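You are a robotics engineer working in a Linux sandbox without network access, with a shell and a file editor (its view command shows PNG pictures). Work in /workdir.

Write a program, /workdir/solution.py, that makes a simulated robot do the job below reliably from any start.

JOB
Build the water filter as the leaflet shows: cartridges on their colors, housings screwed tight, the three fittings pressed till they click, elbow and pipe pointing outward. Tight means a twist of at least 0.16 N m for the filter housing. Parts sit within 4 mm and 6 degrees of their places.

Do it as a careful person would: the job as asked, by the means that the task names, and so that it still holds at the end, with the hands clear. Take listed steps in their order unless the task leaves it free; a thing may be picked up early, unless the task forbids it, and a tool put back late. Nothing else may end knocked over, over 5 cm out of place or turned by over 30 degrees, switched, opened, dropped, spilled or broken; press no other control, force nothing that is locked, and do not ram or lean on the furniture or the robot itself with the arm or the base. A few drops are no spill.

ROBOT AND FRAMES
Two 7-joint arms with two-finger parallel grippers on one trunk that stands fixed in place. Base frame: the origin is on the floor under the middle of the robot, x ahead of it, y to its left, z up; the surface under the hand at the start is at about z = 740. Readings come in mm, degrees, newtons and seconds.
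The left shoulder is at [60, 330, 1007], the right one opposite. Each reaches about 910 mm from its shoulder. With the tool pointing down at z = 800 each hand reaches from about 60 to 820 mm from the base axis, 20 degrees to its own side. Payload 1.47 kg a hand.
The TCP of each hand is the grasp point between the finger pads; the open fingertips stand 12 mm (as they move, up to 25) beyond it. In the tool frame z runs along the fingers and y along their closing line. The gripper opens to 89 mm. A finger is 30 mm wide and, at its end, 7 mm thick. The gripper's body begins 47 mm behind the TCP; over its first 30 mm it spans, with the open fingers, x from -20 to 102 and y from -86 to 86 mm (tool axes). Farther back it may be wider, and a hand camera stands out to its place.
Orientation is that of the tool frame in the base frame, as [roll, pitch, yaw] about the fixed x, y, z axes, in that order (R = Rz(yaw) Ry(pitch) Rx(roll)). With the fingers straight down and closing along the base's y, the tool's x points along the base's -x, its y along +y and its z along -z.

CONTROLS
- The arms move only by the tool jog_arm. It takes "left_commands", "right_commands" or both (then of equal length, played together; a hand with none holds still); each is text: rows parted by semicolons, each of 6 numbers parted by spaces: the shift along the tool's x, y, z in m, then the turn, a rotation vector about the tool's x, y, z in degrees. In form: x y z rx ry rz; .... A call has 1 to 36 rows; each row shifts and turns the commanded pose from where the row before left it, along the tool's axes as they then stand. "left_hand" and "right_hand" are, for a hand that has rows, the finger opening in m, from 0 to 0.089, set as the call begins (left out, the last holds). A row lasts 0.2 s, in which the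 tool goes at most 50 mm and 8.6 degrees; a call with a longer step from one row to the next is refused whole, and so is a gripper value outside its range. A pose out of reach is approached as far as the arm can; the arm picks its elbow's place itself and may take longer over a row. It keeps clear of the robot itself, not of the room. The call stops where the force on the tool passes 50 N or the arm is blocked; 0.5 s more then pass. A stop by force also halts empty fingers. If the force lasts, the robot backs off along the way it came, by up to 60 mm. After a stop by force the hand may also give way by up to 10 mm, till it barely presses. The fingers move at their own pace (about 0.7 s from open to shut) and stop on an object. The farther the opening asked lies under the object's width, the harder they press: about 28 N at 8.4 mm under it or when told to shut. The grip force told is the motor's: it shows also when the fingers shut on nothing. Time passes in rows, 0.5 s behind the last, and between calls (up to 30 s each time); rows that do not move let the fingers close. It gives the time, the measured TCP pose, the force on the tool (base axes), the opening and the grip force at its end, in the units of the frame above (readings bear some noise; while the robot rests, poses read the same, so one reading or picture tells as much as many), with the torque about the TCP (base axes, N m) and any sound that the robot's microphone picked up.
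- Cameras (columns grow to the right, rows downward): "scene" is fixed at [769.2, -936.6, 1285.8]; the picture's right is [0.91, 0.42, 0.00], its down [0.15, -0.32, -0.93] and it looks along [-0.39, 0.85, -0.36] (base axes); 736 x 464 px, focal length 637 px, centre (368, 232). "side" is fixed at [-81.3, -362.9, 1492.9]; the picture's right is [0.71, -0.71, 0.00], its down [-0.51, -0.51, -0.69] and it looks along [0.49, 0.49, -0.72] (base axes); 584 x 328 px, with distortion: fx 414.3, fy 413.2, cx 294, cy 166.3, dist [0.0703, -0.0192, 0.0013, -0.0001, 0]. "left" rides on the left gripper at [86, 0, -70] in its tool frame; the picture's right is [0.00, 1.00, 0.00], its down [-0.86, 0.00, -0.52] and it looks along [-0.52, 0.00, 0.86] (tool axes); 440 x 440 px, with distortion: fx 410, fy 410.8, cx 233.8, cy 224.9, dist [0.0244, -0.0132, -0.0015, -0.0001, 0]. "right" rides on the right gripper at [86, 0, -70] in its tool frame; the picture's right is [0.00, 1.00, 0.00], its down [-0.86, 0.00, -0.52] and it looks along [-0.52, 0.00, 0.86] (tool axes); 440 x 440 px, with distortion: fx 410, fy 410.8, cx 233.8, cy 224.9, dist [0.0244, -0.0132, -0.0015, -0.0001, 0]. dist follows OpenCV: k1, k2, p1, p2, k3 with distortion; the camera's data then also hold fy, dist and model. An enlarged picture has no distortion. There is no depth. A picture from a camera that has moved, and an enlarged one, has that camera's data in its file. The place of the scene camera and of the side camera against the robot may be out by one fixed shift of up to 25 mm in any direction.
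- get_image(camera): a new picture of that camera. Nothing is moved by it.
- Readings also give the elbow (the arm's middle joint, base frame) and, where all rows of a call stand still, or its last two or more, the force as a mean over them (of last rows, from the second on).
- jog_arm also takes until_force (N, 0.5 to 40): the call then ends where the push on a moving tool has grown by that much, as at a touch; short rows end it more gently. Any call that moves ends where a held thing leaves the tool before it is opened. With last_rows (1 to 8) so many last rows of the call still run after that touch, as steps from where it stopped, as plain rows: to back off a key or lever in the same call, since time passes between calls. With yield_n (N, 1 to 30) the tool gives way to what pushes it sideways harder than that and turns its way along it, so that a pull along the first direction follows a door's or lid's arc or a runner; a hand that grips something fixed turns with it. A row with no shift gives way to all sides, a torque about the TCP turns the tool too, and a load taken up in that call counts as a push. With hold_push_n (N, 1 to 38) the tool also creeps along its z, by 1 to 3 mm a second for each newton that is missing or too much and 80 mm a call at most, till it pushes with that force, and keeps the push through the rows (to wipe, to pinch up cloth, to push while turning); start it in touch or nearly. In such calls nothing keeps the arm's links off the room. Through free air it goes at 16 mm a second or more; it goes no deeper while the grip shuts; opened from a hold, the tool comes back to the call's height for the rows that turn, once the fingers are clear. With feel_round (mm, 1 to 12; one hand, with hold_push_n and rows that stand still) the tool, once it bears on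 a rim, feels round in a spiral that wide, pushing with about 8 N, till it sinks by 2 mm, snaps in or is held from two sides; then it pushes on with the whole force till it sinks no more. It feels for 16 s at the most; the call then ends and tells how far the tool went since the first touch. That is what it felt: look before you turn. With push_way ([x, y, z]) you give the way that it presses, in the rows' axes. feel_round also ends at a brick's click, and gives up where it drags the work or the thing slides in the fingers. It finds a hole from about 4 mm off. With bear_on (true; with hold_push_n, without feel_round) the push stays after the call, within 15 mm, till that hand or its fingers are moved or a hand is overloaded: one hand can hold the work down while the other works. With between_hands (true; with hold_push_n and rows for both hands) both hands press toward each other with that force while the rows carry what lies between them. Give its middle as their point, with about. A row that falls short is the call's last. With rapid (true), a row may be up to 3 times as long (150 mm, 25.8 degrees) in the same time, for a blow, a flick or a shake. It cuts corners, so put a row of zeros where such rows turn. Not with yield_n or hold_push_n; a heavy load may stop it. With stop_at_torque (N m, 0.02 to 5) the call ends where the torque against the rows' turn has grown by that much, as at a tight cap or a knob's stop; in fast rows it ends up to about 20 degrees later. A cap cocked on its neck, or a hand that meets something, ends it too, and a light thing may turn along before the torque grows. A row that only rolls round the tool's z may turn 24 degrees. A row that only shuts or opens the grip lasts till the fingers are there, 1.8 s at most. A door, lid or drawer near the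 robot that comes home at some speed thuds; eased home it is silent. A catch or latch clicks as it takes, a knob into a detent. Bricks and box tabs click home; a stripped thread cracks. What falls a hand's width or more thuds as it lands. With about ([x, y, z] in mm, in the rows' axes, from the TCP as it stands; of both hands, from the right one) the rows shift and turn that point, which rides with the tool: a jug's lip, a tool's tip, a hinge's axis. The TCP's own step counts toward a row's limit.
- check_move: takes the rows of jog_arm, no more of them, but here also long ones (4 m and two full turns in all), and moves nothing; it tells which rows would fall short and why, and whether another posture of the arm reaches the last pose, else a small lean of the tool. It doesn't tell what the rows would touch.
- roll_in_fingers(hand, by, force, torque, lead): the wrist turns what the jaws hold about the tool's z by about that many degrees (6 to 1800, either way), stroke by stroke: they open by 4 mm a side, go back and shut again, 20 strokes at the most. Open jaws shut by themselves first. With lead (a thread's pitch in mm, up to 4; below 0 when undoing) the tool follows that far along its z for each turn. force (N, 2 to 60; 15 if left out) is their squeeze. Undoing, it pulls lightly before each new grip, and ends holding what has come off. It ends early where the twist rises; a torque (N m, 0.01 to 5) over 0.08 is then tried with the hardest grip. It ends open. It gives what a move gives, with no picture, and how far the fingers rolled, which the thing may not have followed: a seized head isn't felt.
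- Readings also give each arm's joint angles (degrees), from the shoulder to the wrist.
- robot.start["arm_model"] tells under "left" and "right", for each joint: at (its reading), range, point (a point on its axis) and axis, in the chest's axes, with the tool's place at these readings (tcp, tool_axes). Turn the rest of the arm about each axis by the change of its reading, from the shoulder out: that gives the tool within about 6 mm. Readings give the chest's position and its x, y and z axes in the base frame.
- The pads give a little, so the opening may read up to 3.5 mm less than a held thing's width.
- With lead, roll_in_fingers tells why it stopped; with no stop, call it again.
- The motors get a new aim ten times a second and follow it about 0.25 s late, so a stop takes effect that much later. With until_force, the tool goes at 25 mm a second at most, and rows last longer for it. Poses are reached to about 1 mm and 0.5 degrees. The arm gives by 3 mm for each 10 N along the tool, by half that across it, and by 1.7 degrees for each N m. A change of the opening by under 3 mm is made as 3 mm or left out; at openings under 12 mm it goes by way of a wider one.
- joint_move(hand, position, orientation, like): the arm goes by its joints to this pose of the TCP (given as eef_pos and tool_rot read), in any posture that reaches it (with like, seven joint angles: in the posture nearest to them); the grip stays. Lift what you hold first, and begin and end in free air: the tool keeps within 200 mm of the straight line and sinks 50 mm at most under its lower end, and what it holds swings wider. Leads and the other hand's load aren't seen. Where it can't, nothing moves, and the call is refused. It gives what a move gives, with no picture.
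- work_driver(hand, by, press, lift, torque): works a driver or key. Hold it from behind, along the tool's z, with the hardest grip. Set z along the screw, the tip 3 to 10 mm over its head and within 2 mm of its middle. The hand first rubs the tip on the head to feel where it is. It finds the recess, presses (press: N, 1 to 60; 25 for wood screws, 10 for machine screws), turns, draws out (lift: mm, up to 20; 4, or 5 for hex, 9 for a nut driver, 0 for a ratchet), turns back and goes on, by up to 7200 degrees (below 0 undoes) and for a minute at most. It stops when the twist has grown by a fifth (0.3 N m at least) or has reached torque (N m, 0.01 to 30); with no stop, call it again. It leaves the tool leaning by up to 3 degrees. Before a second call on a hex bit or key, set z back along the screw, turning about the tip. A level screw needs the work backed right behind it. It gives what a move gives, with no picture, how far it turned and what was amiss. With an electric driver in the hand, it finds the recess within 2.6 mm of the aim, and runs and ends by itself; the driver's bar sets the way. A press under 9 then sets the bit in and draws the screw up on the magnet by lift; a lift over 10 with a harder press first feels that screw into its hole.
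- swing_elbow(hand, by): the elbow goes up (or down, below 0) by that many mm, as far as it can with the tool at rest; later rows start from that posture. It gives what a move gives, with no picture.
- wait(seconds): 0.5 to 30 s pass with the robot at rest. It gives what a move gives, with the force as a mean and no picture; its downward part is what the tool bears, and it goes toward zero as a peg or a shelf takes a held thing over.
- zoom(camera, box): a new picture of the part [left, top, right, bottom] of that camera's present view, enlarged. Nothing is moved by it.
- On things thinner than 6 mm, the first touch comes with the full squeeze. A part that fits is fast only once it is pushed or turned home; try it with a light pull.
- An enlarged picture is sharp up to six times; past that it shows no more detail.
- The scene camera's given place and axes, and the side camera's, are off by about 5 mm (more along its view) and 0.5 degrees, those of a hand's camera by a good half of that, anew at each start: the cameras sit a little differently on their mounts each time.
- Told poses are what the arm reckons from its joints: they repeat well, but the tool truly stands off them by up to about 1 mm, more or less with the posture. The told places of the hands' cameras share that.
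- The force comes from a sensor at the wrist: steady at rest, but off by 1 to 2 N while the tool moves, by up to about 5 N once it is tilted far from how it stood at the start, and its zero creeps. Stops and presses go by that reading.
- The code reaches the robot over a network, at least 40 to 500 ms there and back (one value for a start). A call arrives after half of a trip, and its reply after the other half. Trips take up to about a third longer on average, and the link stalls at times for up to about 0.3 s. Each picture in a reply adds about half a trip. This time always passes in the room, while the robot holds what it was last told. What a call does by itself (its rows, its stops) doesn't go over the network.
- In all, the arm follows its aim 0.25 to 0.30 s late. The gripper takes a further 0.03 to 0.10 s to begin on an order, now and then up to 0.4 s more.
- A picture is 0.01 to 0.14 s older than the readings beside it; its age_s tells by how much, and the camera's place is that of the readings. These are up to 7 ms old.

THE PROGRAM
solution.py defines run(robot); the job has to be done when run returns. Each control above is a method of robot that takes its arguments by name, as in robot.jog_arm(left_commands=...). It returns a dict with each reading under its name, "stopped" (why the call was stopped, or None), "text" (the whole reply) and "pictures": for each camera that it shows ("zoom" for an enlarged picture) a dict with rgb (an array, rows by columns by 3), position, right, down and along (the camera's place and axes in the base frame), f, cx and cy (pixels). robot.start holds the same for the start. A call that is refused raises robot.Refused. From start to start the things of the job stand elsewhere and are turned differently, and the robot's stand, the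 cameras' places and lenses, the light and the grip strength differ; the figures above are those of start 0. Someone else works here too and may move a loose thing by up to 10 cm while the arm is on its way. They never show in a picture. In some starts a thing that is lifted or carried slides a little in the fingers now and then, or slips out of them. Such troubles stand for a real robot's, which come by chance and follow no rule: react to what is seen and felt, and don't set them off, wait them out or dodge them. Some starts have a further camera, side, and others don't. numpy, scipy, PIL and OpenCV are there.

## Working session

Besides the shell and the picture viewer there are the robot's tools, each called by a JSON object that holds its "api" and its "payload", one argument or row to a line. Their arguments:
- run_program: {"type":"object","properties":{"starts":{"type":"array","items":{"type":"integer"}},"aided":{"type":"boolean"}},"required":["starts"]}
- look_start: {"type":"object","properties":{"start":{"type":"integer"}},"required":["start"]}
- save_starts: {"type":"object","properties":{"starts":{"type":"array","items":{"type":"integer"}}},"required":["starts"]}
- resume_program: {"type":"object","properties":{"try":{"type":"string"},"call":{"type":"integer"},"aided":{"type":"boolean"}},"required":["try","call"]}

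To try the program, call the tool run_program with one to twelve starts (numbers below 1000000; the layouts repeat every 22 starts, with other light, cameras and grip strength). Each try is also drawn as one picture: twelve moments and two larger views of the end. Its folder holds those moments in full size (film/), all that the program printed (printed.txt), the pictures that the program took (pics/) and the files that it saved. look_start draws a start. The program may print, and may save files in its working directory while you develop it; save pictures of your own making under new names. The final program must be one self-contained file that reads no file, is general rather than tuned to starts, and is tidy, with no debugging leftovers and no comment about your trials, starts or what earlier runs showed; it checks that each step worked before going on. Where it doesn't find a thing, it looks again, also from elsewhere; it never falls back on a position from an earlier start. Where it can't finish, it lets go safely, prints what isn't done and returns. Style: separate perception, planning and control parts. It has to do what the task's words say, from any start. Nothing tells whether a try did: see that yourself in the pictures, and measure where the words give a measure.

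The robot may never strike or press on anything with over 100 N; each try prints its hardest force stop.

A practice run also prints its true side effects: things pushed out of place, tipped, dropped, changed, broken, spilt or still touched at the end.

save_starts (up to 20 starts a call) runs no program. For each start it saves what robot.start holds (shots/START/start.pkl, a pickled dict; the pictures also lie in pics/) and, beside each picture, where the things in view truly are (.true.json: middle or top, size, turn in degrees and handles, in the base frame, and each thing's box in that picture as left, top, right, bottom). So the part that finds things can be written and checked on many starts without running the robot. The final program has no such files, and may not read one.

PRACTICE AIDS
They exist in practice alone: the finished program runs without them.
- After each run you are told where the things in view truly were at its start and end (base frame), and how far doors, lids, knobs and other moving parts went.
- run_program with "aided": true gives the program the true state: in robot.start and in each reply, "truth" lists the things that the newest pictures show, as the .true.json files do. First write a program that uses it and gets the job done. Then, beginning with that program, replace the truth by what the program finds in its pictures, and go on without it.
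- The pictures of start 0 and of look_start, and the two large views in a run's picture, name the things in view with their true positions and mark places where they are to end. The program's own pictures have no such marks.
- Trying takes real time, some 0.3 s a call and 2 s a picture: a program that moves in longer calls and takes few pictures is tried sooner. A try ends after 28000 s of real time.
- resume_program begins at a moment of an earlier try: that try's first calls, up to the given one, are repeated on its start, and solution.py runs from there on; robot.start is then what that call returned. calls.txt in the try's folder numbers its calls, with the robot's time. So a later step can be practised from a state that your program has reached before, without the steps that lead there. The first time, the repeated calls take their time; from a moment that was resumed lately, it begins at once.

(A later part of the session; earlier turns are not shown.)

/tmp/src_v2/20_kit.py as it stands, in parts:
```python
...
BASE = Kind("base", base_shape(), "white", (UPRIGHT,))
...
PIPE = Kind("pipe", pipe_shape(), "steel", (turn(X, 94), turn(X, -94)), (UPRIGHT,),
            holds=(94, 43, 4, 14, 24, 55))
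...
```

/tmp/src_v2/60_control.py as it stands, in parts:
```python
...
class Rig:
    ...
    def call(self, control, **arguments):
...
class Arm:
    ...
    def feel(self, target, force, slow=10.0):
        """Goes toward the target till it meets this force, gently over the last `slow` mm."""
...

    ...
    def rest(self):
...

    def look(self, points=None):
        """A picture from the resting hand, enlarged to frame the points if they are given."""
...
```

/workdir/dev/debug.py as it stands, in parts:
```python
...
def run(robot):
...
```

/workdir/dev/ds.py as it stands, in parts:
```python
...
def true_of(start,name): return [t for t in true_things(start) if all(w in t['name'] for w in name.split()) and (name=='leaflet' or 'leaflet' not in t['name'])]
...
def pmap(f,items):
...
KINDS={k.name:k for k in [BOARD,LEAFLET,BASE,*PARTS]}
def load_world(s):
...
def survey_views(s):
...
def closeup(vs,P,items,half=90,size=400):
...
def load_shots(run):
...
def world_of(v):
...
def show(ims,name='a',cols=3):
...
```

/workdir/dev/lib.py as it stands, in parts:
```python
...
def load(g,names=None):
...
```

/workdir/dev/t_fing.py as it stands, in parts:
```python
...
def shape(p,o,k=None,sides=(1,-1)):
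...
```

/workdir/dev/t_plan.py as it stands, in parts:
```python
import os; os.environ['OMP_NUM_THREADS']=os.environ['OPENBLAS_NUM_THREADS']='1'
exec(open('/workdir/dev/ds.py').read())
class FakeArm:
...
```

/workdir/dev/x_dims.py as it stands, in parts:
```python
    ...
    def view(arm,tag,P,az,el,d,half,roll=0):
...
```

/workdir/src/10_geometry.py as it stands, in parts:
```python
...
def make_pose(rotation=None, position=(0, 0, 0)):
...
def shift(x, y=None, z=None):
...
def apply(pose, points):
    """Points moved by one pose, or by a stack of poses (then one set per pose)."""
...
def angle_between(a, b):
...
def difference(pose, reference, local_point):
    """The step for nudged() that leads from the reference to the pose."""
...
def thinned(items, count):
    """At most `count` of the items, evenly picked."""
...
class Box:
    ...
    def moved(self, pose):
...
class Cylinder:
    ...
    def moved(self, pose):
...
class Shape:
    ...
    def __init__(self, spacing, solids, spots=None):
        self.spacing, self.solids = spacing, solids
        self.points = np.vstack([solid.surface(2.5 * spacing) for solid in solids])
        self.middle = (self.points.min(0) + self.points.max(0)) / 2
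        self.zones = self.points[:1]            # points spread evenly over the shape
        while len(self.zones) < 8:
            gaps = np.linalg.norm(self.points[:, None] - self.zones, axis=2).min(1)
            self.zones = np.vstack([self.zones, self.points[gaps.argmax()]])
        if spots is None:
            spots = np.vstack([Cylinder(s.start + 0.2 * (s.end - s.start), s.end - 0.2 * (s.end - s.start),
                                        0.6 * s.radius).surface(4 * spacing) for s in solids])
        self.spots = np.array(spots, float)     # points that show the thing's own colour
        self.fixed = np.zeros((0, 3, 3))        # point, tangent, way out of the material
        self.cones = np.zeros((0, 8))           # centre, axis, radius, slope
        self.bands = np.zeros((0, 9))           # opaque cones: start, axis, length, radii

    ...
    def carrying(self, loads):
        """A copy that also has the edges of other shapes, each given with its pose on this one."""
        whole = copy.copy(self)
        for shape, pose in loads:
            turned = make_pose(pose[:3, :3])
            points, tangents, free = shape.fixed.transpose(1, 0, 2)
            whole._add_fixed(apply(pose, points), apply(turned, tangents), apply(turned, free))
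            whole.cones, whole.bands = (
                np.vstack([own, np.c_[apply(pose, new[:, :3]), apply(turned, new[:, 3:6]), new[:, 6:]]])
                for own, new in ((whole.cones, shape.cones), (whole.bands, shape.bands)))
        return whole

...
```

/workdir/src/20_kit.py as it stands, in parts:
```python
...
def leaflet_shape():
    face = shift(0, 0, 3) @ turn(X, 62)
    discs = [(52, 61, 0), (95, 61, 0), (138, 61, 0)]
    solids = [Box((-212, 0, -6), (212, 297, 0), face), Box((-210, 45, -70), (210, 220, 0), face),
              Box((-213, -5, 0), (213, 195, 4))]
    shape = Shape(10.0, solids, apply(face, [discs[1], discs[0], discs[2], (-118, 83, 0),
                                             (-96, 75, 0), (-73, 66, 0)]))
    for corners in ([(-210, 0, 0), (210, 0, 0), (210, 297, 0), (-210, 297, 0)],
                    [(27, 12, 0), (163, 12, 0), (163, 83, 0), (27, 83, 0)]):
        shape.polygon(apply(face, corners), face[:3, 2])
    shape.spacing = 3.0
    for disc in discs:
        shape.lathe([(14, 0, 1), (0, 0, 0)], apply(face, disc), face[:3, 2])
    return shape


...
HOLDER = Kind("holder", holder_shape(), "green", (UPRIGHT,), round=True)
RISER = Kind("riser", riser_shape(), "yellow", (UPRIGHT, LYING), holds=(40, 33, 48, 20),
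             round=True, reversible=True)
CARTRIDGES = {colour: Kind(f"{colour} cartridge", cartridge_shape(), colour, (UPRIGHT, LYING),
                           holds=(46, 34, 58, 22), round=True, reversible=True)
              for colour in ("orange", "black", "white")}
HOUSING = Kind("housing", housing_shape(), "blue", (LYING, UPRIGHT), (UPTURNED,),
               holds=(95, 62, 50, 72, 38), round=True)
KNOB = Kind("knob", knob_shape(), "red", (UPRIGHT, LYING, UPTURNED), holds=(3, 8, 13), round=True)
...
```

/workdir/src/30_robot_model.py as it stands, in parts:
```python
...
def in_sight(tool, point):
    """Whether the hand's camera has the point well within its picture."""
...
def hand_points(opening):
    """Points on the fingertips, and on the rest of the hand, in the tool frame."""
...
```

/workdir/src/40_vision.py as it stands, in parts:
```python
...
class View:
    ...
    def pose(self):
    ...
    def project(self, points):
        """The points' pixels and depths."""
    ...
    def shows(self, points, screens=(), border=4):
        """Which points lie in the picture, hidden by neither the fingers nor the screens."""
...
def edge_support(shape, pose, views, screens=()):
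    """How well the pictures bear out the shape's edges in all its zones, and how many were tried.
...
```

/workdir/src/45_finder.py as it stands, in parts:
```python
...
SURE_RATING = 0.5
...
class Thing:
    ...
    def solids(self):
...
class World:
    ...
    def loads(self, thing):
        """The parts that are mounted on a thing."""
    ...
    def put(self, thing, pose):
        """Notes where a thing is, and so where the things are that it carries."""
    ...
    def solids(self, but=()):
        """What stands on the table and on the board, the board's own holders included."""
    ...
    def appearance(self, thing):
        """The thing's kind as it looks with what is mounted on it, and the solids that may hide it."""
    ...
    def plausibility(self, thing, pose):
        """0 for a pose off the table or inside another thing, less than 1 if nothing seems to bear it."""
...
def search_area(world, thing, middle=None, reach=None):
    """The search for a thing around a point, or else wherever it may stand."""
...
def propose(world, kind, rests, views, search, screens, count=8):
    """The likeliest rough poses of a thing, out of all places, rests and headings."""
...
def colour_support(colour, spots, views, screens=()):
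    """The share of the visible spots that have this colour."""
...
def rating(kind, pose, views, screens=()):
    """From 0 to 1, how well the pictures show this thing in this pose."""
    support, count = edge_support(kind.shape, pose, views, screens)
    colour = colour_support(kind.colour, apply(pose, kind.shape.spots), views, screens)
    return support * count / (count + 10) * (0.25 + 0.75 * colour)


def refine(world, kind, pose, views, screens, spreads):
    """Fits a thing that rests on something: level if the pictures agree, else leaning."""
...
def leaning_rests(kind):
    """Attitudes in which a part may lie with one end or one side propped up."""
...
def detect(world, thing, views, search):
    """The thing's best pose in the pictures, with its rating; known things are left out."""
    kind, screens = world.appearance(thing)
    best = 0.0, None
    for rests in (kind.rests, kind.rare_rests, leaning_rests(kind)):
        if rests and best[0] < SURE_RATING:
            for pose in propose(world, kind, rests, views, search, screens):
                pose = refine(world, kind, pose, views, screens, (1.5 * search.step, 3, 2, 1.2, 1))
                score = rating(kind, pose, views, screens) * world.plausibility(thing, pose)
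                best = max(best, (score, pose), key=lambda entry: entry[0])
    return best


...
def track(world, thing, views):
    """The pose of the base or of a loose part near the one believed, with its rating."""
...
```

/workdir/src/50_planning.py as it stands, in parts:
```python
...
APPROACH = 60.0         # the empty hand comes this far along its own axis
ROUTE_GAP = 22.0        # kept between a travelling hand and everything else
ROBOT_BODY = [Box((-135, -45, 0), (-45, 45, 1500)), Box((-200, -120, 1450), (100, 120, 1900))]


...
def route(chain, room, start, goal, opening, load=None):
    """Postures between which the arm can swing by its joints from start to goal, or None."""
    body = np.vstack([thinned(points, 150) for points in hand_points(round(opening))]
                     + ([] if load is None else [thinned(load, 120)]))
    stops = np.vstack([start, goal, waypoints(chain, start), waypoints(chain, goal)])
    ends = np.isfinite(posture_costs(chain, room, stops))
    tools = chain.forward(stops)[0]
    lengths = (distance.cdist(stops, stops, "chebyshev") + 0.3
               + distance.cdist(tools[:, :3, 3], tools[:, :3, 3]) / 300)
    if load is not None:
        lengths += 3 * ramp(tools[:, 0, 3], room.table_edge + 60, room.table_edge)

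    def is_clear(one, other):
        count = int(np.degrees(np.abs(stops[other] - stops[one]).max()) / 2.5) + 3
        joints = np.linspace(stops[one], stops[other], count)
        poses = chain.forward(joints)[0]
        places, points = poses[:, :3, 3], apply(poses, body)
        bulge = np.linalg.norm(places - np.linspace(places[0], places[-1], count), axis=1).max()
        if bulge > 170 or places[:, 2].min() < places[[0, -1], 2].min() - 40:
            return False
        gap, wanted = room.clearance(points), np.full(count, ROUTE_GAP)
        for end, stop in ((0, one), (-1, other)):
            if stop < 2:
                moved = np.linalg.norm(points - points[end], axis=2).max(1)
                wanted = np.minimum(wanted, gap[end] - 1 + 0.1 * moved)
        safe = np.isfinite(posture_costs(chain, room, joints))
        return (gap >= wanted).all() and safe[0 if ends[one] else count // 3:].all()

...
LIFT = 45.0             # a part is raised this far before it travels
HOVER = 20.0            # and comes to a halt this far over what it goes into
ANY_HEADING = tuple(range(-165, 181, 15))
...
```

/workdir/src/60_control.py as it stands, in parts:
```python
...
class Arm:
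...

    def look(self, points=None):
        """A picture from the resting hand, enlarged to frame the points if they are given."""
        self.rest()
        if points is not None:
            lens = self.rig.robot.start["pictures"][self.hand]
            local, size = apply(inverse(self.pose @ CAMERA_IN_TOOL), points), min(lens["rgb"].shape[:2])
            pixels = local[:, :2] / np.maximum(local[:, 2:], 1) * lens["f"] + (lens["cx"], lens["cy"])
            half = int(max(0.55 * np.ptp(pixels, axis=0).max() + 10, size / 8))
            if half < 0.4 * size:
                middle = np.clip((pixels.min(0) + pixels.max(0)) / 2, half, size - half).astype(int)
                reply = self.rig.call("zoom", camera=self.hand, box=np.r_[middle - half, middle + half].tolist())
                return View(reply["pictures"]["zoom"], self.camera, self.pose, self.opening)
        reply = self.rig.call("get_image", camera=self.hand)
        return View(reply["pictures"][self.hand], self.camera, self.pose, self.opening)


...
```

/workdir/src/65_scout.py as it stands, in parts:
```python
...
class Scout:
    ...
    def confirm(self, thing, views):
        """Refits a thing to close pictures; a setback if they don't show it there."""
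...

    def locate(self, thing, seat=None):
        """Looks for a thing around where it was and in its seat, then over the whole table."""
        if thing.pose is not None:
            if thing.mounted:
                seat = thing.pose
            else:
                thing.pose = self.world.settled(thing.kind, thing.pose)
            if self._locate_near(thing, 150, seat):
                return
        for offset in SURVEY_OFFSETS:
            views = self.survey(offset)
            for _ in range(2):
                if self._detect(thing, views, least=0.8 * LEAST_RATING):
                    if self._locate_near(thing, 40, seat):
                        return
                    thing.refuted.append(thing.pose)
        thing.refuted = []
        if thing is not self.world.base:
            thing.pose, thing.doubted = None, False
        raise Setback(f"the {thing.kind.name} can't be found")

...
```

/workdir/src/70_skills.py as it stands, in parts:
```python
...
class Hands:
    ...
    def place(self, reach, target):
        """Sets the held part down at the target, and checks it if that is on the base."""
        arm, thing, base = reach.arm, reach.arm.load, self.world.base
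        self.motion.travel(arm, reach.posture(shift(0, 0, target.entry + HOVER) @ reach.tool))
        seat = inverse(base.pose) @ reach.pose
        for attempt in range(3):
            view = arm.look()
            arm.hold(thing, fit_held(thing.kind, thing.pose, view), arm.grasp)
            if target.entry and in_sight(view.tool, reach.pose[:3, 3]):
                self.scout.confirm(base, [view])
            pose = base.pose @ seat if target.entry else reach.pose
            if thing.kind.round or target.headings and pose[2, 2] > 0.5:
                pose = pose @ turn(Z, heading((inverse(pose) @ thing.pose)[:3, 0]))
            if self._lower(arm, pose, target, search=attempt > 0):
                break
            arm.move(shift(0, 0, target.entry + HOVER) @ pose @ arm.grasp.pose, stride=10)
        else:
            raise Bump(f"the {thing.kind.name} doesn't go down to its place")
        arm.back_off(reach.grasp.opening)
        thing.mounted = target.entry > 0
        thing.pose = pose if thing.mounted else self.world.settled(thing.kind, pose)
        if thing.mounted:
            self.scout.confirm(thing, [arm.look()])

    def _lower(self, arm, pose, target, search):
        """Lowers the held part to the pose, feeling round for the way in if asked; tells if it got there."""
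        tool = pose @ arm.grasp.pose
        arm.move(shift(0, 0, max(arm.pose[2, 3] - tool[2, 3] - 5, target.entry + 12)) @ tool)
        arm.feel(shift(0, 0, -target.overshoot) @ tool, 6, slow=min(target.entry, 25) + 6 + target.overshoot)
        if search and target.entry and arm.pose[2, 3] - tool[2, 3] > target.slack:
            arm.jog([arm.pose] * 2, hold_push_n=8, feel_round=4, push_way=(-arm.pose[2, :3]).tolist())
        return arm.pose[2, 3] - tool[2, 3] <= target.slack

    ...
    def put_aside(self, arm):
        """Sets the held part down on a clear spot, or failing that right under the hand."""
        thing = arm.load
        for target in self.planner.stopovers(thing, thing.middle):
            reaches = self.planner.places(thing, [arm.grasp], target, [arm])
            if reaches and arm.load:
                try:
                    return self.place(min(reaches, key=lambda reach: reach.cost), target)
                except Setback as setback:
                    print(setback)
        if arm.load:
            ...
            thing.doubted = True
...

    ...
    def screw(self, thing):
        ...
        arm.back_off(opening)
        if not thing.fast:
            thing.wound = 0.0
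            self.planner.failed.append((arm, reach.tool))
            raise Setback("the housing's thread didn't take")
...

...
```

```bash
cd /workdir && cat dev/ds.py dev/t_track.py dev/ed.py; ls -d tries/* 2>/dev/null | tail; ls | head -50
```

```text
import sys; sys.path.insert(0,'/workdir/dev'); import lib,pickle,json,glob,time; lib.load(globals())
from sheet import sheet
np.set_printoptions(precision=1, suppress=True, linewidth=170); cv2.setNumThreads(1)
def load_views(path):
    cams={h:Camera() for h in HANDS}; out=[]
    for tag,h,d in pickle.load(open(path,'rb')):
        if 'lens' in d:
            pic=dict(rgb=d['rgb'],f=d['focal'][0],fy=d['focal'][1],cx=d['centre'][0]+.5,cy=d['centre'][1]+.5,dist=d['lens'])
        else: pic=d['picture']
        v=View(pic,cams[h],d['tool'],d['opening']); v.tag=tag; v.hand=h
        out.append(v)
    return out,cams
def overlay(v,items,scale=1.5,gamma=0.8):
    im=cv2.resize((255*(v.rgb/255.)**gamma).astype('u1'),None,fx=scale,fy=scale,interpolation=cv2.INTER_CUBIC)
    for k,(shape,pose) in enumerate(items):
        p,_=shape.edges(apply(inverse(pose),v.eye)); p=apply(pose,p); p=p[v.shows(p)]
        for u in (v.project(p)[0]+.5)*scale-.5: cv2.circle(im,tuple(int(round(x*8)) for x in u),6,[(255,0,255),(0,255,255),(255,255,0)][k%3],-1,cv2.LINE_AA,3)
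    return im
def rect(v,o,ex,ey,ur,vr,s,g=5):
    u=np.arange(*ur,1/s); w=np.arange(*vr,1/s); U,V=np.meshgrid(u,w)
    im=cv2.remap(v.rgb,v.project(np.array(o)+U[...,None]*np.array(ex)+V[...,None]*np.array(ey))[0].astype('f4'),None,cv2.INTER_CUBIC)
    im=(255*(im/255.)**0.7).astype('u1')
    for a in range(-600,600,g):
        x=int(round((a-u[0])*s))
        if a%(2*g)==0: cv2.putText(im,str(a),(x-10,12),0,0.38,(255,255,0)); cv2.putText(im,str(a),(0,int((a-w[0])*s)+3),0,0.38,(255,255,0))
        for b in range(-600,600,g): cv2.circle(im,(x,int(round((b-w[0])*s))),1,(255,0,0),-1)
    return im
def true_things(start):
    out=[]
    for s in (start%22,start%22+22):
        for f in glob.glob(f'/workdir/shots/{s}/pics/*.true.json'):
            for t in json.load(open(f))['things']:
                if not any(o['name']==t['name'] and np.linalg.norm(np.subtract(o['centre'],t['centre']))<10 for o in out): out.append(t)
    return out
def true_of(start,name): return [t for t in true_things(start) if all(w in t['name'] for w in name.split()) and (name=='leaflet' or 'leaflet' not in t['name'])]
DATA=sorted(glob.glob('/workdir/runs/009_start*/shots.pkl'))+sorted(glob.glob('/workdir/runs/008_start*/shots.pkl'))
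def start_of(path): return int(path.split('start')[-1].split('/')[0])
def pmap(f,items):
    import multiprocessing as mp
    with mp.get_context('fork').Pool(2) as p:
        for r in p.imap(f,items): yield r
KINDS={k.name:k for k in [BOARD,LEAFLET,BASE,*PARTS]}
def load_world(s):
    w=World(); free=[w.board,w.leaflet,w.base,*w.parts]
    for name,pose in pickle.load(open(f'/workdir/dev/world_{s}.pkl','rb')):
        if name=='holder': continue
        t=next(t for t in free if t.kind.name==name and t.pose is None); w.put(t,pose)
    return w
def survey_views(s):
    vs,cams=load_views([p for p in DATA if start_of(p)==s][0]); vs=[v for v in vs if v.tag=='survey']
    for h in HANDS: calibrate(cams[h],[v for v in vs if v.hand==h])
    return vs
def closeup(vs,P,items,half=90,size=400):
    v=min(vs,key=lambda v:np.linalg.norm(v.project(np.array(P,float))[0]-[233,190])); sc=size/2/half
    im=overlay(v,items,sc); c=((v.project(np.array(P,float))[0]+.5)*sc).astype(int)
    return np.pad(im,((size,size),(size,size),(0,0)))[c[1]+size//2:c[1]+size*3//2,c[0]+size//2:c[0]+size*3//2]
def load_shots(run):
    out=[]
    for d in pickle.load(open(f'/workdir/runs/{run}/shots.pkl','rb')):
        cam=Camera(); cam.correction=d['correction']; cam.grey=d['grey']
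        v=View(dict(rgb=cv2.imdecode(d['rgb'],1),f=d['focal'],cx=d['centre'][0]+.5,cy=d['centre'][1]+.5),cam,d['tool'],d['opening'])
        v.n,v.tag,v.hand,v.truth,v.state,v.load=d['n'],d['tag'],d['hand'],d['truth'],d['world'],d.get('load'); out.append(v)
    for h in HANDS:
        last=[v for v in out if v.hand==h][-1].camera
        for v in out:
            if v.hand==h and not v.camera.correction[:3,3].any(): v.camera=last
    return out
def shot(vs,n): return min(vs,key=lambda v:abs(v.n-n))
def world_of(v):
    w=World()
    for t,(name,pose,seat) in zip((w.board,w.holder,w.leaflet,w.base,*w.parts),v.state): t.pose,t.mounted=pose,seat is not None and seat is not False
    return w
def show(ims,name='a',cols=3):
    h=max(i.shape[0] for i in ims); w=max(i.shape[1] for i in ims); ims=[np.pad(i,((0,h-i.shape[0]),(0,w-i.shape[1]),(0,0))) for i in ims]
    ims+= [0*ims[0]]*(-len(ims)%cols) if len(ims)>cols else []
    rows=[np.hstack(ims[k:k+cols]) for k in range(0,len(ims),cols)]
    cv2.imwrite(f'/workdir/view/{name}.png',np.vstack(rows)[...,::-1])
def labelled(v,items=None,scale=1.0,text=''):
    w=world_of(v); im=overlay(v,[(t.kind.shape,t.pose) for t in w.things()] if items is None else items,scale)
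    cv2.putText(im,f'{v.n} {v.tag} {text}',(4,14),0,.45,(255,255,255),1,cv2.LINE_AA); return im
import os
exec(open('/workdir/dev/t_held.py').read().split('def one')[0])
def one(run):
    out=[]
    for v in load_shots(run):
        if v.tag!='approach': continue
        w=world_of(v); tcp=apply(v.tool,APPROACH*Z); th=min([p for p in w.parts if p.pose is not None],key=lambda p:(np.linalg.norm(p.points-tcp,axis=1).min()-8*(p.kind is HOUSING))); kind=th.kind
        if len(sys.argv)>2 and sys.argv[2] not in kind.name: continue
        t=truth_near(v,kind,th.pose); r,p=track_mounted(w,th,th.pose,[v]) if th.mounted else track(w,th,[v]); d=difference(p,th.pose,kind.shape.middle)
        out.append(f"{run[1:3]}_{run.split('start')[1]}:{v.n} {kind.name[:5]}{'M'*th.mounted} r{r:.2f} d{d[:3]} r{np.degrees(d[3:])} err {t and apply(p,kind.shape.middle)-t['centre']} tilt {angle_between(p[:3,2],Z):.0f}/{t and t['tilt']}")
    return out
for o in pmap(one,[os.path.basename(r) for r in sorted(glob.glob('/workdir/runs/'+sys.argv[1]))]):
    for l in o: print(' '.join(l.split()).replace('[ ','['))
def sub(f,a,b,c=1):
    f='/workdir/src/'+[n for n in __import__('os').listdir('/workdir/src') if n.startswith(f)][0] if len(f)==2 else f
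    s=open(f).read(); assert s.count(a)==c,(f,a,s.count(a)); open(f,'w').write(s.replace(a,b))
def cut(f,a,b,new):
    "replace from a up to (not including) b"
    f='/workdir/src/'+[n for n in __import__('os').listdir('/workdir/src') if n.startswith(f)][0] if len(f)==2 else f
    s=open(f).read(); assert s.count(a)==1,(f,a,s.count(a)); i=s.index(a); j=s.index(b,i+1) if b else len(s); open(f,'w').write(s[:i]+new+s[j:])
dev
pics
runs
shots
solution.py
src
start0
view
```

```bash
cd /workdir && cat > dev/t_base.py <<'E'
import os
exec(open('/workdir/dev/ds.py').read())
def one(run):
    out=[]
    for v in load_shots(run):
        if v.tag not in sys.argv[2:]: continue
        w=world_of(v); th=w.base
        kind,screens=w.appearance(th)
        s,c=edge_support(kind.shape,th.pose,[v],screens); ns=v.shows(apply(th.pose,kind.shape.spots),screens).sum()
        r,p=track(w,th,[v]); d=difference(p,th.pose,kind.shape.middle)
        t=[t for t in v.truth or [] if 'base' in t['name'] or 'manifold' in t['name']]
        nulls=[]
        for off in ((25,10,0),(-40,30,0),(0,-60,0)):
            old=th.pose.copy(); w.put(th,shift(off)@old); nulls.append(round(track(w,th,[v])[0],2)); w.put(th,old)
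        out.append(f"{run[-1]}:{v.n} {'held '+w.parts[v.load].kind.name[:4] if v.load is not None else 'free'} n{c} sp{ns} s{s:.2f} r{r:.2f} d{d[:2]} {np.degrees(d[5]):.1f} null{nulls}")
    return out
for o in pmap(one,[os.path.basename(r) for r in sorted(glob.glob('/workdir/runs/'+sys.argv[1]))]):
    for l in o: print(' '.join(l.split()).replace('[ ','['))
E
python3 dev/t_base.py '015_start[35]' place
```

```text
3:46 held rise n190 sp7 s0.43 r0.69 d[1.7 -1.1] 0.1 null[0.07, 0.14, 0.07]
3:53 held rise n182 sp7 s0.81 r0.74 d[0.1 -0.1] 0.0 null[0.08, 0.1, 0.07]
3:61 free n341 sp8 s0.80 r0.76 d[-0.2 0.1] -0.0 null[0.07, 0.09, 0.1]
3:73 held rise n310 sp5 s0.72 r0.78 d[-0.8 0.1] -0.2 null[0.12, 0.15, 0.08]
3:81 free n407 sp8 s0.80 r0.78 d[0.1 0.1] -0.0 null[0.13, 0.13, 0.07]
3:93 held rise n196 sp5 s0.79 r0.76 d[-0.4 0.2] 0.2 null[0.1, 0.16, 0.07]
3:100 held rise n197 sp5 s0.81 r0.78 d[0.1 0.2] 0.0 null[0.1, 0.18, 0.08]
3:110 free n316 sp6 s0.81 r0.79 d[-0.2 0.1] 0.0 null[0.12, 0.19, 0.07]
3:124 held whit n238 sp5 s0.77 r0.76 d[-0.2 0.4] -0.1 null[0.1, 0.15, 0.06]
3:132 free n294 sp5 s0.79 r0.74 d[0. -0.2] -0.2 null[0.09, 0.13, 0.06]
3:144 held blac n348 sp6 s0.73 r0.73 d[-0.3 0.2] 0.0 null[0.17, 0.18, 0.07]
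3:152 free n364 sp7 s0.70 r0.64 d[0.5 0. ] -0.0 null[0.18, 0.16, 0.09]
3:166 held oran n248 sp6 s0.77 r0.74 d[-0.3 0.1] 0.2 null[0.15, 0.14, 0.08]
3:174 free n330 sp8 s0.74 r0.70 d[0.3 -0.8] -0.2 null[0.15, 0.17, 0.09]
3:189 held hous n127 sp2 s0.83 r0.80 d[-0. -0.7] -0.1 null[0.07, 0.21, 0.09]
3:197 free n448 sp5 s0.73 r0.58 d[0.2 0.7] -0.1 null[0.04, 0.1, 0.06]
3:242 held hous n274 sp5 s0.50 r0.46 d[1.3 0.1] 0.1 null[0.09, 0.08, 0.17]
3:250 free n711 sp10 s0.71 r0.56 d[0.4 0.1] -0.1 null[0.16, 0.12, 0.17]
3:298 held hous n269 sp2 s0.51 r0.66 d[-2. -1.] 0.1 null[0.12, 0.08, 0.13]
3:306 free n796 sp10 s0.60 r0.50 d[-1. -0.2] -0.1 null[0.09, 0.18, 0.11]
3:355 held knob n262 sp6 s0.69 r0.60 d[0.8 -0.8] 0.2 null[0.11, 0.07, 0.16]
3:362 free n592 sp8 s0.78 r0.70 d[0.1 0.1] -0.1 null[0.16, 0.12, 0.13]
3:395 held elbo n0 sp0 s0.00 r0.00 d[0. 0.] 0.0 null[0.0, 0.0, 0.0]
3:414 held elbo n517 sp7 s0.55 r0.62 d[-1. 0.6] -0.1 null[0.18, 0.14, 0.12]
3:421 free n663 sp9 s0.69 r0.55 d[0.2 0.2] -0.0 null[0.18, 0.13, 0.14]
3:474 held pipe n291 sp2 s0.70 r0.69 d[-0.6 0.2] -0.1 null[0.1, 0.1, 0.09]
3:481 free n483 sp6 s0.70 r0.73 d[0.6 0.5] -0.1 null[0.14, 0.14, 0.07]
5:46 held rise n189 sp5 s0.75 r0.72 d[-0.3 0.3] -0.0 null[0.08, 0.07, 0.13]
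5:53 held rise n190 sp5 s0.76 r0.72 d[0.1 0.3] -0.0 null[0.06, 0.07, 0.13]
5:61 held rise n188 sp5 s0.76 r0.73 d[-0.1 -0.1] 0.0 null[0.09, 0.09, 0.12]
5:71 free n274 sp7 s0.76 r0.75 d[0.1 0.4] -0.1 null[0.08, 0.06, 0.16]
5:83 held rise n222 sp4 s0.71 r0.68 d[0.3 -0.3] -0.1 null[0.13, 0.06, 0.15]
5:90 free n357 sp5 s0.75 r0.70 d[0.3 0.3] -0.0 null[0.15, 0.08, 0.14]
5:102 held rise n185 sp5 s0.76 r0.73 d[-0.2 -0.1] -0.1 null[0.14, 0.07, 0.13]
5:110 free n303 sp6 s0.79 r0.76 d[0. 0.1] -0.0 null[0.13, 0.06, 0.19]
5:124 held whit n321 sp6 s0.78 r0.68 d[0.3 -0.1] 0.2 null[0.12, 0.12, 0.17]
5:132 free n401 sp8 s0.79 r0.70 d[-0.1 0.2] -0.0 null[0.1, 0.08, 0.1]
5:144 held blac n346 sp6 s0.73 r0.72 d[0.1 0.4] -0.0 null[0.16, 0.05, 0.1]
5:152 free n432 sp8 s0.73 r0.65 d[0.2 -0.2] 0.1 null[0.12, 0.08, 0.08]
5:164 held oran n237 sp6 s0.78 r0.77 d[-0.4 0. ] 0.0 null[0.11, 0.06, 0.08]
5:172 free n370 sp11 s0.76 r0.65 d[0.1 -0.3] 0.1 null[0.14, 0.05, 0.14]
5:186 held hous n26 sp1 s0.77 r0.55 d[0.7 -0.1] 0.1 null[0.01, 0.02, 0.02]
5:194 free n412 sp4 s0.75 r0.47 d[-0.4 -0. ] -0.1 null[0.13, 0.09, 0.09]
5:241 held hous n56 sp2 s0.57 r0.32 d[-0.2 -0. ] -0.2 null[0.04, 0.0, 0.04]
5:248 held hous n0 sp0 s0.00 r0.00 d[0. 0.] 0.0 null[0.0, 0.0, 0.0]
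5:275 held hous n205 sp5 s0.74 r0.74 d[-0.7 0.3] 0.1 null[0.11, 0.07, 0.07]
5:283 free n601 sp9 s0.72 r0.55 d[-0.3 0.2] -0.0 null[0.11, 0.09, 0.05]
5:330 held hous n128 sp2 s0.73 r0.17 d[-0.1 -0.2] -0.1 null[0.07, 0.04, 0.02]
5:335 held hous n0 sp0 s0.00 r0.00 d[0. 0.] 0.0 null[0.0, 0.0, 0.0]
5:362 held hous n303 sp5 s0.71 r0.61 d[-0.5 0.4] 0.0 null[0.09, 0.06, 0.09]
5:370 free n537 sp7 s0.71 r0.48 d[-0.3 -0.2] -0.0 null[0.09, 0.1, 0.1]
5:417 held knob n267 sp6 s0.72 r0.61 d[-0.1 -0.1] -0.1 null[0.18, 0.12, 0.18]
5:424 free n582 sp8 s0.74 r0.68 d[0.5 -0.1] 0.0 null[0.16, 0.11, 0.2]
5:457 held elbo n801 sp5 s0.68 r0.55 d[0.5 0.4] 0.1 null[0.18, 0.24, 0.15]
5:464 free n826 sp9 s0.76 r0.64 d[-0.5 -0.1] -0.0 null[0.19, 0.12, 0.17]
5:530 held pipe n805 sp5 s0.60 r0.64 d[-1.1 -0.4] -0.2 null[0.18, 0.09, 0.34]
5:537 free n1006 sp10 s0.71 r0.59 d[-0. 0.1] -0.0 null[0.23, 0.09, 0.22]
```

```bash
cd /workdir && cat > /tmp/e.py <<'E'
import sys; sys.path.insert(0,'/workdir/dev'); from ed import *
# covers: mounted parts hide the base's colour spots
sub('10','''        self.fixed = np.zeros((0, 3, 3)) ''','''        self.covers = []                        # solids that it carries, which may hide those
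        self.fixed = np.zeros((0, 3, 3)) ''')
sub('10','''            turned = make_pose(pose[:3, :3])
''','''            whole.covers = whole.covers + [solid.moved(pose) for solid in shape.solids]
            turned = make_pose(pose[:3, :3])
''')
sub('45','''    colour = colour_support(kind.colour, apply(pose, kind.shape.spots), views, screens)
    return support''','''    covers = [solid.moved(pose) for solid in kind.shape.covers]
    colour = colour_support(kind.colour, apply(pose, kind.shape.spots), views, [*screens, *covers])
    return support''')
sub('65','''    def locate(self, thing, seat=None):''','''    def confirm_base(self, view):
        """The same for the base, of which a picture may show too little to count against it."""
        world, base = self.world, self.world.base
        if view.shows(apply(base.pose, BASE.shape.spots), world.solids(but=(base,))).sum() >= 3:
            return self.confirm(base, [view])
        score, pose = track(world, base, [view])
        if score >= SURE_RATING:
            world.put(base, pose)

    def locate(self, thing, seat=None):''')
sub('70','''            if target.entry and in_sight(view.tool, reach.pose[:3, 3]):
                self.scout.confirm(base, [view])
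''','''            if target.entry:
                self.scout.confirm_base(view)
''')
sub('70','''        arm.feel(shift(0, 0, -target.overshoot) @ tool, 6, slow=min(target.entry, 25) + 6 + target.overshoot)
        if search''','''        touched = arm.feel(shift(0, 0, -target.overshoot) @ tool, 6,
                           slow=min(target.entry, 25) + 6 + target.overshoot)
        if target.entry and target.overshoot > 0 and not touched:
            return False
        if search''')
sub('70','''                    return self.place(min(reaches, key=lambda reach: reach.cost), target)''',
'''                    return self.place(min(reaches, key=lambda reach: reach.cost), replace(target, slack=SAG))''')
sub('70','''            thing.wound = 0.0
''','''            thing.wound, thing.doubted, self.world.base.doubted = 0.0, True, True
''')
sub('50','''ROUTE_GAP = 22.0        # kept between a travelling hand and everything else
''','''ROUTE_GAP = 22.0        # kept between a travelling hand and everything else
SAG = 25.0              # how far a carried part may slide down in the fingers unnoticed
''')
sub('50','''    body = np.vstack([thinned(points, 150) for points in hand_points(round(opening))]
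                     + ([] if load is None else [thinned(load, 120)]))
''','''    hand = np.vstack([thinned(points, 150) for points in hand_points(round(opening))])
    body = hand if load is None else np.vstack([hand, thinned(load, 120)])
    sag = np.outer((np.arange(len(body)) >= len(hand)) * (np.arange(len(body)) % 2), SAG * Z)
''')
sub('50','''poses[:, :3, 3], apply(poses, body)
''','''poses[:, :3, 3], apply(poses, body) - sag
''')
sub('50','HOVER = 20.0 ','HOVER = 35.0 ')
sub('20','holds=(46, 34, 58, 22)','holds=(34, 46, 22, 58)')
sub('20','holds=(40, 33, 48, 20)','holds=(35, 42, 49, 20)')
sub('20','holds=(95, 62, 50, 72, 38)','holds=(62, 50, 72, 95, 38)')
sub('60','''    def look(self, points=None):
        """A picture from the resting hand, enlarged to frame the points if they are given."""
        self.rest()
''','''    def look(self):
        """A picture from the resting hand."""
        self.rest()
''')
cut('60','        if points is not None:\n            lens','        reply = self.rig.call("get_image"','')
E
python3 /tmp/e.py && cat dev/t_plan.py && cat dev/t_det.py && sed -n 305,335p src/50_planning.py
```

```text
import os; os.environ['OMP_NUM_THREADS']=os.environ['OPENBLAS_NUM_THREADS']='1'
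exec(open('/workdir/dev/ds.py').read())
class FakeArm:
    def __init__(s,hand,st):
        chest=make_pose(np.array(st["chest axes"]).T,st["chest position"]); s.hand=hand; s.chain=Chain(st['arm_model'][hand],chest)
        side=1 if hand=='left' else -1
        s.parking=s.chain.postures((shift(290,side*440,1120)@turn(Z,180+side*25)@FINGERS_DOWN)[None])[0][0]; s.joints=s.parking
st=pickle.load(open('/workdir/shots/0/start.pkl','rb'))
def sim(w,name):
    arms=[FakeArm(h,st) for h in HANDS]; P=Planner(w,arms); line=f'{name}: '; t0=time.time()
    for stp in leaflet_steps(('white','black','orange')):
        kind=stp.kind; goal=replace(stp.target,pose=w.base.pose@stp.target.pose)
        cands=sorted([p for p in w.parts if p.kind is kind and not p.mounted],key=lambda p:np.linalg.norm(p.middle-goal.pose[:3,3]))
        for step in range(4):
            t1=time.time()
            for th in cands:
                m=P.plan(th,goal)
                if m: break
            if not m: line+=f'{kind.name[:3]}:NONE '; th.pose=goal.pose; break
            cands=[th]; arm=m.pick.arm; ch=arm.chain
            if P.active not in (None,arm): P.active.joints=P.active.parking
            P.active=arm
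            q=ch.follow(m.pick.joints,(m.pick.tool@shift(0,0,-APPROACH))[None])[0][0]
            a=route(ch,P.room(arm),arm.joints,q,m.pick.grasp.opening)
            q0=ch.follow(m.pick.joints,(shift(0,0,45)@m.pick.tool)[None])[0][0]; q1=ch.follow(m.place.joints,(shift(0,0,m.target.entry+20)@m.place.tool)[None])[0][0]
            b=route(ch,P.room(arm,(th,)),q0,q1,m.pick.grasp.width,apply(inverse(m.pick.grasp.pose),kind.shape.points))
            arm.joints=ch.follow(m.place.joints,(m.place.tool@shift(0,0,-APPROACH))[None])[0][0]
            th.pose=m.place.pose
            tag='' if m.target is goal else '~' if m.target.entry else '>'+('S' if th.pose[2,2]>.5 else 'L')
            line+=f'{kind.name[:3]}{tag}{arm.hand[0].upper()}{m.pick.grasp.tilt:.0f}c{m.cost:.0f}{"" if a is not None and b is not None else "[NOROUTE]"}{f"({time.time()-t1:.0f}s)" if time.time()-t1>8 else ""} '
            if m.target.entry: break
        else: line+='LOOP '; th.pose=goal.pose
        th.mounted=True
        for k in range(5):
            if kind.round or abs(wrap(heading(goal.pose[:3,0])-heading(th.pose[:3,0])))<3: break
            f=P.aligning(th,th.pose,goal.pose)
            if not f: line+='turn:NONE '; break
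            line+=f'turn{f[0].grasp.tilt:.0f}/{f[1]:.0f} '; th.pose=turn(Z,f[1],th.pose[:3,3])@th.pose
        if kind is HOUSING:
            t1=time.time(); f=P.turning(th,th.pose,-STROKE); line+=f'scr{f[0].grasp.tilt:.0f}/{-f[1]:.0f}({time.time()-t1:.0f}s) ' if f else 'scr:NONE '
        th.pose=goal.pose
        if kind in (KNOB,ELBOW,PIPE):
            b=P.pressing(th); line+=f'press{b.grasp.tilt:.0f}c{b.cost:.0f} ' if b else 'press:NONE '
    return line+f't={time.time()-t0:.0f}'
def one(s): return sim(load_world(s),s)
if __name__=='__main__':
    for l in pmap(one,[int(a) for a in sys.argv[1:]] or [start_of(p) for p in DATA if start_of(p) not in (22,23,25)]): print(l,flush=True)
import os; os.environ['OMP_NUM_THREADS']=os.environ['OPENBLAS_NUM_THREADS']='1'
exec(open('/workdir/dev/ds.py').read())
def one(path):
    s=start_of(path); vs,cams=load_views(path); vs=[v for v in vs if v.tag=='survey']; t0=time.time()
    for h in HANDS: calibrate(cams[h],[v for v in vs if v.hand==h])
    w=World(); line=f'{s}: '
    def do(th,search):
        nonlocal line
        t1=time.time(); r,pose=detect(w,th,vs,search); th.pose=pose
        tr=true_of(s,th.kind.name); ref=th.middle if th.kind is not LEAFLET else apply(pose,[0,96,0])
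        e=min([np.linalg.norm((ref-t['centre'])[:2 if th.kind not in PARTS else 3]) for t in tr] or [-1])
        line+=f'{th.kind.name[:3]} {r:.2f}/{e:.0f}{"!!" if e>5 else ""} ' if (r<.55 or e>5) else ''
        T.append(round(time.time()-t1,1))
    T=[]
    do(w.board,Search(np.array([250,-200]),np.array([750,350]),10,np.arange(-100,-79,2)))
    do(w.leaflet,Search(w.board.pose[:3,3]+[185,-500,0],w.board.pose[:3,3]+[450,400,0],4,np.arange(-130,-49,3)))
    b=w.board.pose[:3,3]; S=Search(b+[-195,-560,0],b+[400,560,0])
    do(w.base,Search(S.low,S.high,6,np.arange(0,360,6)))
    for p in w.parts: do(p,S)
    line+='null: '
    for k in dict.fromkeys(PARTS):
        k.rare_rests=(); r,pose=detect(w,Thing(k),vs,S); line+='' if r<.3 else f'{k.name[:3]} {r:.2f}{apply(pose,k.shape.middle).round()} '
    pickle.dump([(t.kind.name,t.pose) for t in w.things()],open(f'/workdir/dev/world_{s}.pkl','wb'))
    return line+f' t={time.time()-t0:.0f}'
sel=[p for p in DATA if len(sys.argv)<2 or str(start_of(p)) in sys.argv[1:]]
for l in pmap(one,sel): print(l,flush=True)
    headings: tuple = ()        # the turns about the vertical to choose from, if the heading is free


@dataclass(eq=False)
class Reach:
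    """A posture in which an arm holds a part, that stands in this pose, with this grasp."""
    arm: "Arm"
    grasp: Grasp
    pose: np.ndarray
    joints: np.ndarray
    cost: float

    @property
    def tool(self):
        return self.pose @ self.grasp.pose

    def posture(self, tool):
        """The joint angles for a tool pose nearby."""
        return self.arm.chain.follow(self.joints, tool[None])[0][0]


@dataclass(eq=False)
class Move:
    pick: Reach
    place: Reach
    target: Target

    @property
    def cost(self):
        travel = np.abs(self.pick.joints - self.place.joints).max()
        travel += np.abs(self.pick.joints - self.pick.arm.joints).max()
```

```bash
cd /workdir && sed -i 's/m.target.entry+20/m.target.entry+HOVER/' dev/t_plan.py && mkdir -p /tmp/worlds && cp dev/world_*.pkl /tmp/worlds/ && (time timeout 570 python3 dev/t_det.py) 2>&1 | tail -30
```

```text
44: boa 0.53/3 lea 0.53/4 pip 0.43/51!! null: kno 0.51[281.  58. 768.] whi 0.36[641.  56. 760.] pip 0.46[603.  26. 750.]  t=254
45: boa 0.54/2 null:  t=173
47: ris 0.34/11!! null: kno 0.32[ 633. -188.  766.]  t=161
48: boa 0.44/2 ris 0.50/5!! pip 0.47/2 null: elb 0.57[439. 128. 764.]  t=212
49: ris 0.26/432!! null: ris 0.73[ 636. -160.  786.] kno 0.48[430. -66. 767.] whi 0.38[336. 280. 760.] pip 0.41[849. 261. 752.]  t=159

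real	9m30.013s
user	0m0.421s
sys	0m0.067s
```

```bash
cd /workdir && pgrep -af python | head; cat > /tmp/cmp.py <<'E'
exec(open('/workdir/dev/ds.py').read())
for s in (44,47,48,49):
    old=pickle.load(open(f'/tmp/worlds/world_{s}.pkl','rb')); new=pickle.load(open(f'/workdir/dev/world_{s}.pkl','rb'))
    print(s)
    for nm in ('riser','pipe'):
        print('  true',[(t['centre'],t.get('tilt')) for t in true_of(s,nm)])
        for W in (old,new): print('  ',[ (apply(p,KINDS[n].shape.middle),round(angle_between(p[:3,2],Z))) for n,p in W if n==nm])
E
python3 /tmp/cmp.py
```

```text
44
  true [([540.0, -76.0, 786.0], 0), ([470.0, -76.0, 786.0], 0), ([400.0, -75.0, 786.0], 0)]
   [(array([401.7, -74.3, 786. ]), 0), (array([542.4, -75.4, 786. ]), 0), (array([471.5, -74.7, 786. ]), 0)]
   [(array([401.6, -74. , 786. ]), 0), (array([541.9, -74.8, 786. ]), 0), (array([471.4, -74.7, 786. ]), 0)]
  true [([597.0, 30.0, 760.0], 102)]
   [(array([603.4,  27.8, 759.9]), 94)]
   [(array([641.8,   4.9, 759.8]), 94)]
47
  true [([689.0, -152.0, 786.0], 0), ([619.0, -152.0, 786.0], 0), ([549.0, -152.0, 786.0], 0)]
   [(array([ 690.5, -152.4,  786. ]), 0), (array([ 620.6, -152.9,  786. ]), 0), (array([ 550.5, -151.7,  786. ]), 0)]
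   [(array([ 690.5, -152.4,  786. ]), 0), (array([ 550.3, -151.8,  786. ]), 0), (array([ 620.5, -162.6,  786. ]), 0)]
  true [([566.0, -270.0, 761.0], 94)]
   [(array([ 567.3, -269. ,  761. ]), 94)]
   [(array([ 567.3, -269. ,  761. ]), 94)]
48
  true [([694.0, -81.0, 786.0], 0), ([624.0, -81.0, 786.0], 0), ([554.0, -80.0, 786.0], 0)]
   [(array([692.6, -80.4, 786. ]), 0), (array([552.6, -77.8, 786. ]), 0), (array([622.2, -79.4, 786. ]), 0)]
   [(array([552.7, -77.8, 786. ]), 0), (array([692.5, -80.3, 786. ]), 0), (array([622.1, -75.9, 786. ]), 0)]
  true [([717.0, -257.0, 761.0], 94)]
   [(array([ 716.2, -255.4,  761. ]), 94)]
   [(array([ 716.3, -255.4,  761. ]), 94)]
49
  true [([635.0, -159.0, 786.0], 0), ([565.0, -159.0, 786.0], 0), ([495.0, -160.0, 786.0], 0)]
   [(array([ 635.9, -160.2,  786. ]), 0), (array([ 496.1, -161.2,  786. ]), 0), (array([ 565.9, -160.7,  786. ]), 0)]
   [(array([ 496. , -161.1,  786. ]), 0), (array([ 565.8, -160.6,  786. ]), 0), (array([424.5, 266.5, 786. ]), 0)]
  true [([408.0, -208.0, 761.0], 94)]
   [(array([ 410.3, -212.3,  760.5]), 95)]
   [(array([ 410.3, -212.3,  760.4]), 95)]
```

```bash
cd /workdir && cat > /tmp/e.py <<'E'
import sys; sys.path.insert(0,'/workdir/dev'); from ed import *
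sub('45','''    best = 0.0, None
    for rests in (kind.rests, kind.rare_rests, leaning_rests(kind)):
        if rests and best[0] < SURE_RATING:
            for pose in propose(world, kind, rests, views, search, screens):''','''    known = world.solids(but=(thing, world.board, *world.loads(thing)))
    best = 0.0, None
    for rests in (kind.rests, kind.rare_rests, leaning_rests(kind)):
        if rests and best[0] < SURE_RATING:
            for pose in propose(world, kind, rests, views, search, known):''')
E
python3 /tmp/e.py; cat > /tmp/v.py <<'E'
exec(open('/workdir/dev/ds.py').read())
vs=survey_views(44); w=load_world(44); pipe=w.parts[-1]
print(true_of(44,'pipe'))
P=np.array([600,25,760.])
near=sorted(vs,key=lambda v:np.linalg.norm(v.project(P)[0]-[233,190]))[:3]
show([closeup([v],P,[(PIPE.shape,pipe.pose)] if k==0 else [],half=100,size=480) for k,v in enumerate(near)])
E
python3 /tmp/v.py
```

```text
[{'name': 'outlet pipe', 'centre': [597.0, 30.0, 760.0], 'size': [73.0, 22.0, 131.0], 'yaw': 148.0, 'tilt': 102, 'foot_top_z': [728.0, 793.0], 'box': [352, 133, 396, 164]}]
```

View /workdir/view/a.png

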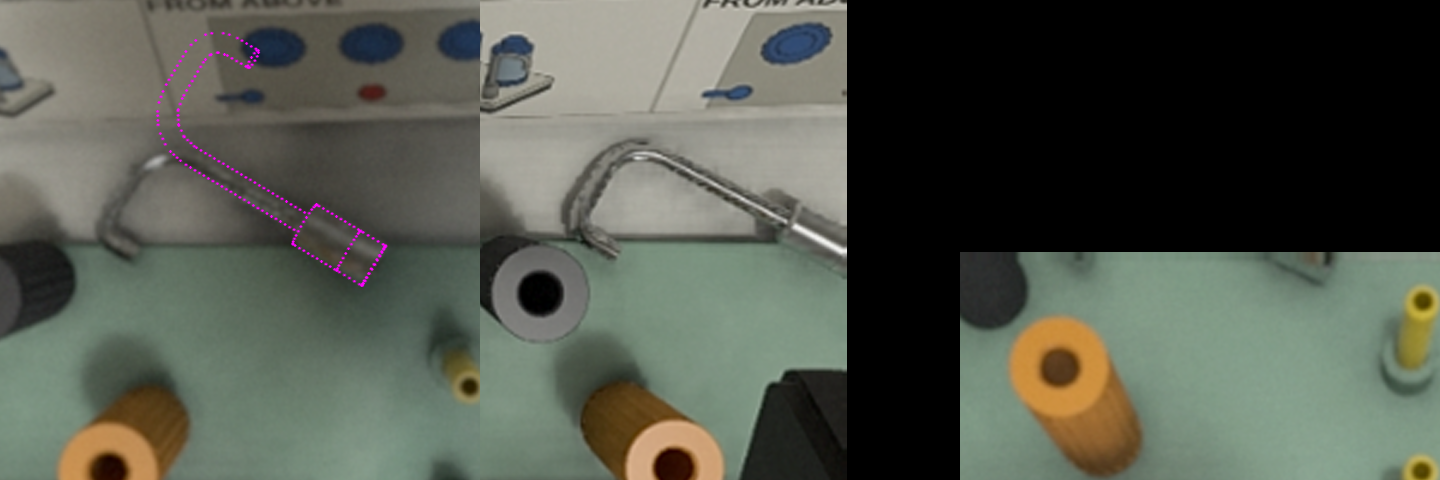

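```bash
cd /workdir && cat > /tmp/e.py <<'E'
import sys; sys.path.insert(0,'/workdir/dev'); from ed import *
sub('20','''              Box((-213, -5, 0), (213, 195, 4))]''','''              Box((-213, -5, 0), (213, 195, 4)), Box((-210, 12, 0), (210, 100, 25))]''')
E
python3 /tmp/e.py; cat > /tmp/v.py <<'E'
exec(open('/workdir/dev/ds.py').read())
vs=survey_views(44); w=load_world(44); pipe=w.parts[-1]; pipe.pose=None
kind,screens=w.appearance(pipe); known=w.solids(but=(pipe,w.board))
S=search_area(w,pipe); out=[]
for rests in (kind.rests, leaning_rests(kind)):
    t0=time.time(); ps=propose(w,kind,rests,vs,S,known); print('propose',time.time()-t0)
    for p0 in ps:
        t0=time.time(); p=refine(w,kind,p0,vs,screens,(4.5,3,2,1.2,1)); r=rating(kind,p,vs,screens); pl=w.plausibility(pipe,p)
        print(apply(p0,kind.shape.middle),'->',apply(p,kind.shape.middle),p[2,:3].round(2).tolist(),round(r,2),pl,edge_support(kind.shape,p,vs,screens),round(time.time()-t0,1)); out.append((r*pl,p))
p=max(out,key=lambda e:e[0])[1]
P=np.array([600,25,760.])
near=sorted(vs,key=lambda v:np.linalg.norm(v.project(P)[0]-[233,190]))[:2]
show([closeup([v],P,[(PIPE.shape,p)],half=80,size=600) for k,v in enumerate(near)])
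E
python3 /tmp/v.py
```

```text
propose 7.603970289230347
[604.4  28.2 749. ] -> [603.5  27.8 759.9] [-0.0, 1.0, -0.07] 0.46 0.8 (0.4758571042918525, 511) 0.2
[643.    7.4 749. ] -> [643.2   9.  758.2] [0.0, -1.0, -0.07] 0.35 0.0 (0.360644938246693, 395) 0.2
[644.9   0.8 749. ] -> [646.9   3.8 759. ] [0.0, -1.0, -0.07] 0.36 0.0 (0.36569669245287534, 382) 0.1
[213.9 303.5 749. ] -> [214.8 302.1 749. ] [0.0, 1.0, -0.07] 0.31 0.0 (0.31357647342326556, 407) 0.1
[215.9 116.  749. ] -> [217.9 115.  749. ] [-0.0, 1.0, -0.07] 0.27 0.0 (0.2801104874350409, 373) 0.1
[647.9   9.8 749. ] -> [645.    9.5 758.6] [-0.0, -1.0, -0.07] 0.35 0.0 (0.3667773335754381, 407) 0.2
[213.1 144.  749. ] -> [208.7 142.4 749. ] [0.0, -1.0, -0.07] 0.4 0.0 (0.41020418354042976, 347) 0.1
[646.   16.4 749. ] -> [644.9  14.  756.9] [0.0, -1.0, -0.07] 0.31 0.0 (0.3176411391883761, 380) 0.2
propose 53.75503754615784
[606.   28.1 759.5] -> [603.5  27.8 759.6] [-0.0, 1.0, -0.07] 0.46 0.8 (0.47553099183240743, 515) 0.2
[603.3  29.4 760.8] -> [603.3  27.9 760.2] [-0.0, 1.0, -0.07] 0.46 0.8 (0.47139138627396393, 511) 0.2
[604.5  28.5 766.2] -> [603.5  27.8 759.9] [-0.0, 1.0, -0.07] 0.47 0.8 (0.4762751060844152, 511) 0.2
[602.9  41.8 786.6] -> [603.1  39.9 783.8] [0.08, 0.77, -0.63] 0.43 0.8 (0.4489239750612348, 375) 0.1
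[636.6   3.1 786.9] -> [635.7   1.7 759.4] [-0.0, -1.0, -0.07] 0.27 0.0 (0.2877373309938569, 438) 0.2
[640.3   7.  760.4] -> [641.8   4.9 759.8] [-0.0, -1.0, -0.07] 0.43 0.0 (0.4503147219478186, 425) 0.2
[642.9  13.  766.2] -> [641.7  11.2 758.2] [0.0, -1.0, -0.07] 0.33 0.0 (0.34040537064120907, 396) 0.2
[604.1  30.7 767.6] -> [601.2  29.5 759.9] [-0.0, 1.0, -0.07] 0.5 0.8 (0.5183048667380878, 538) 0.2
```

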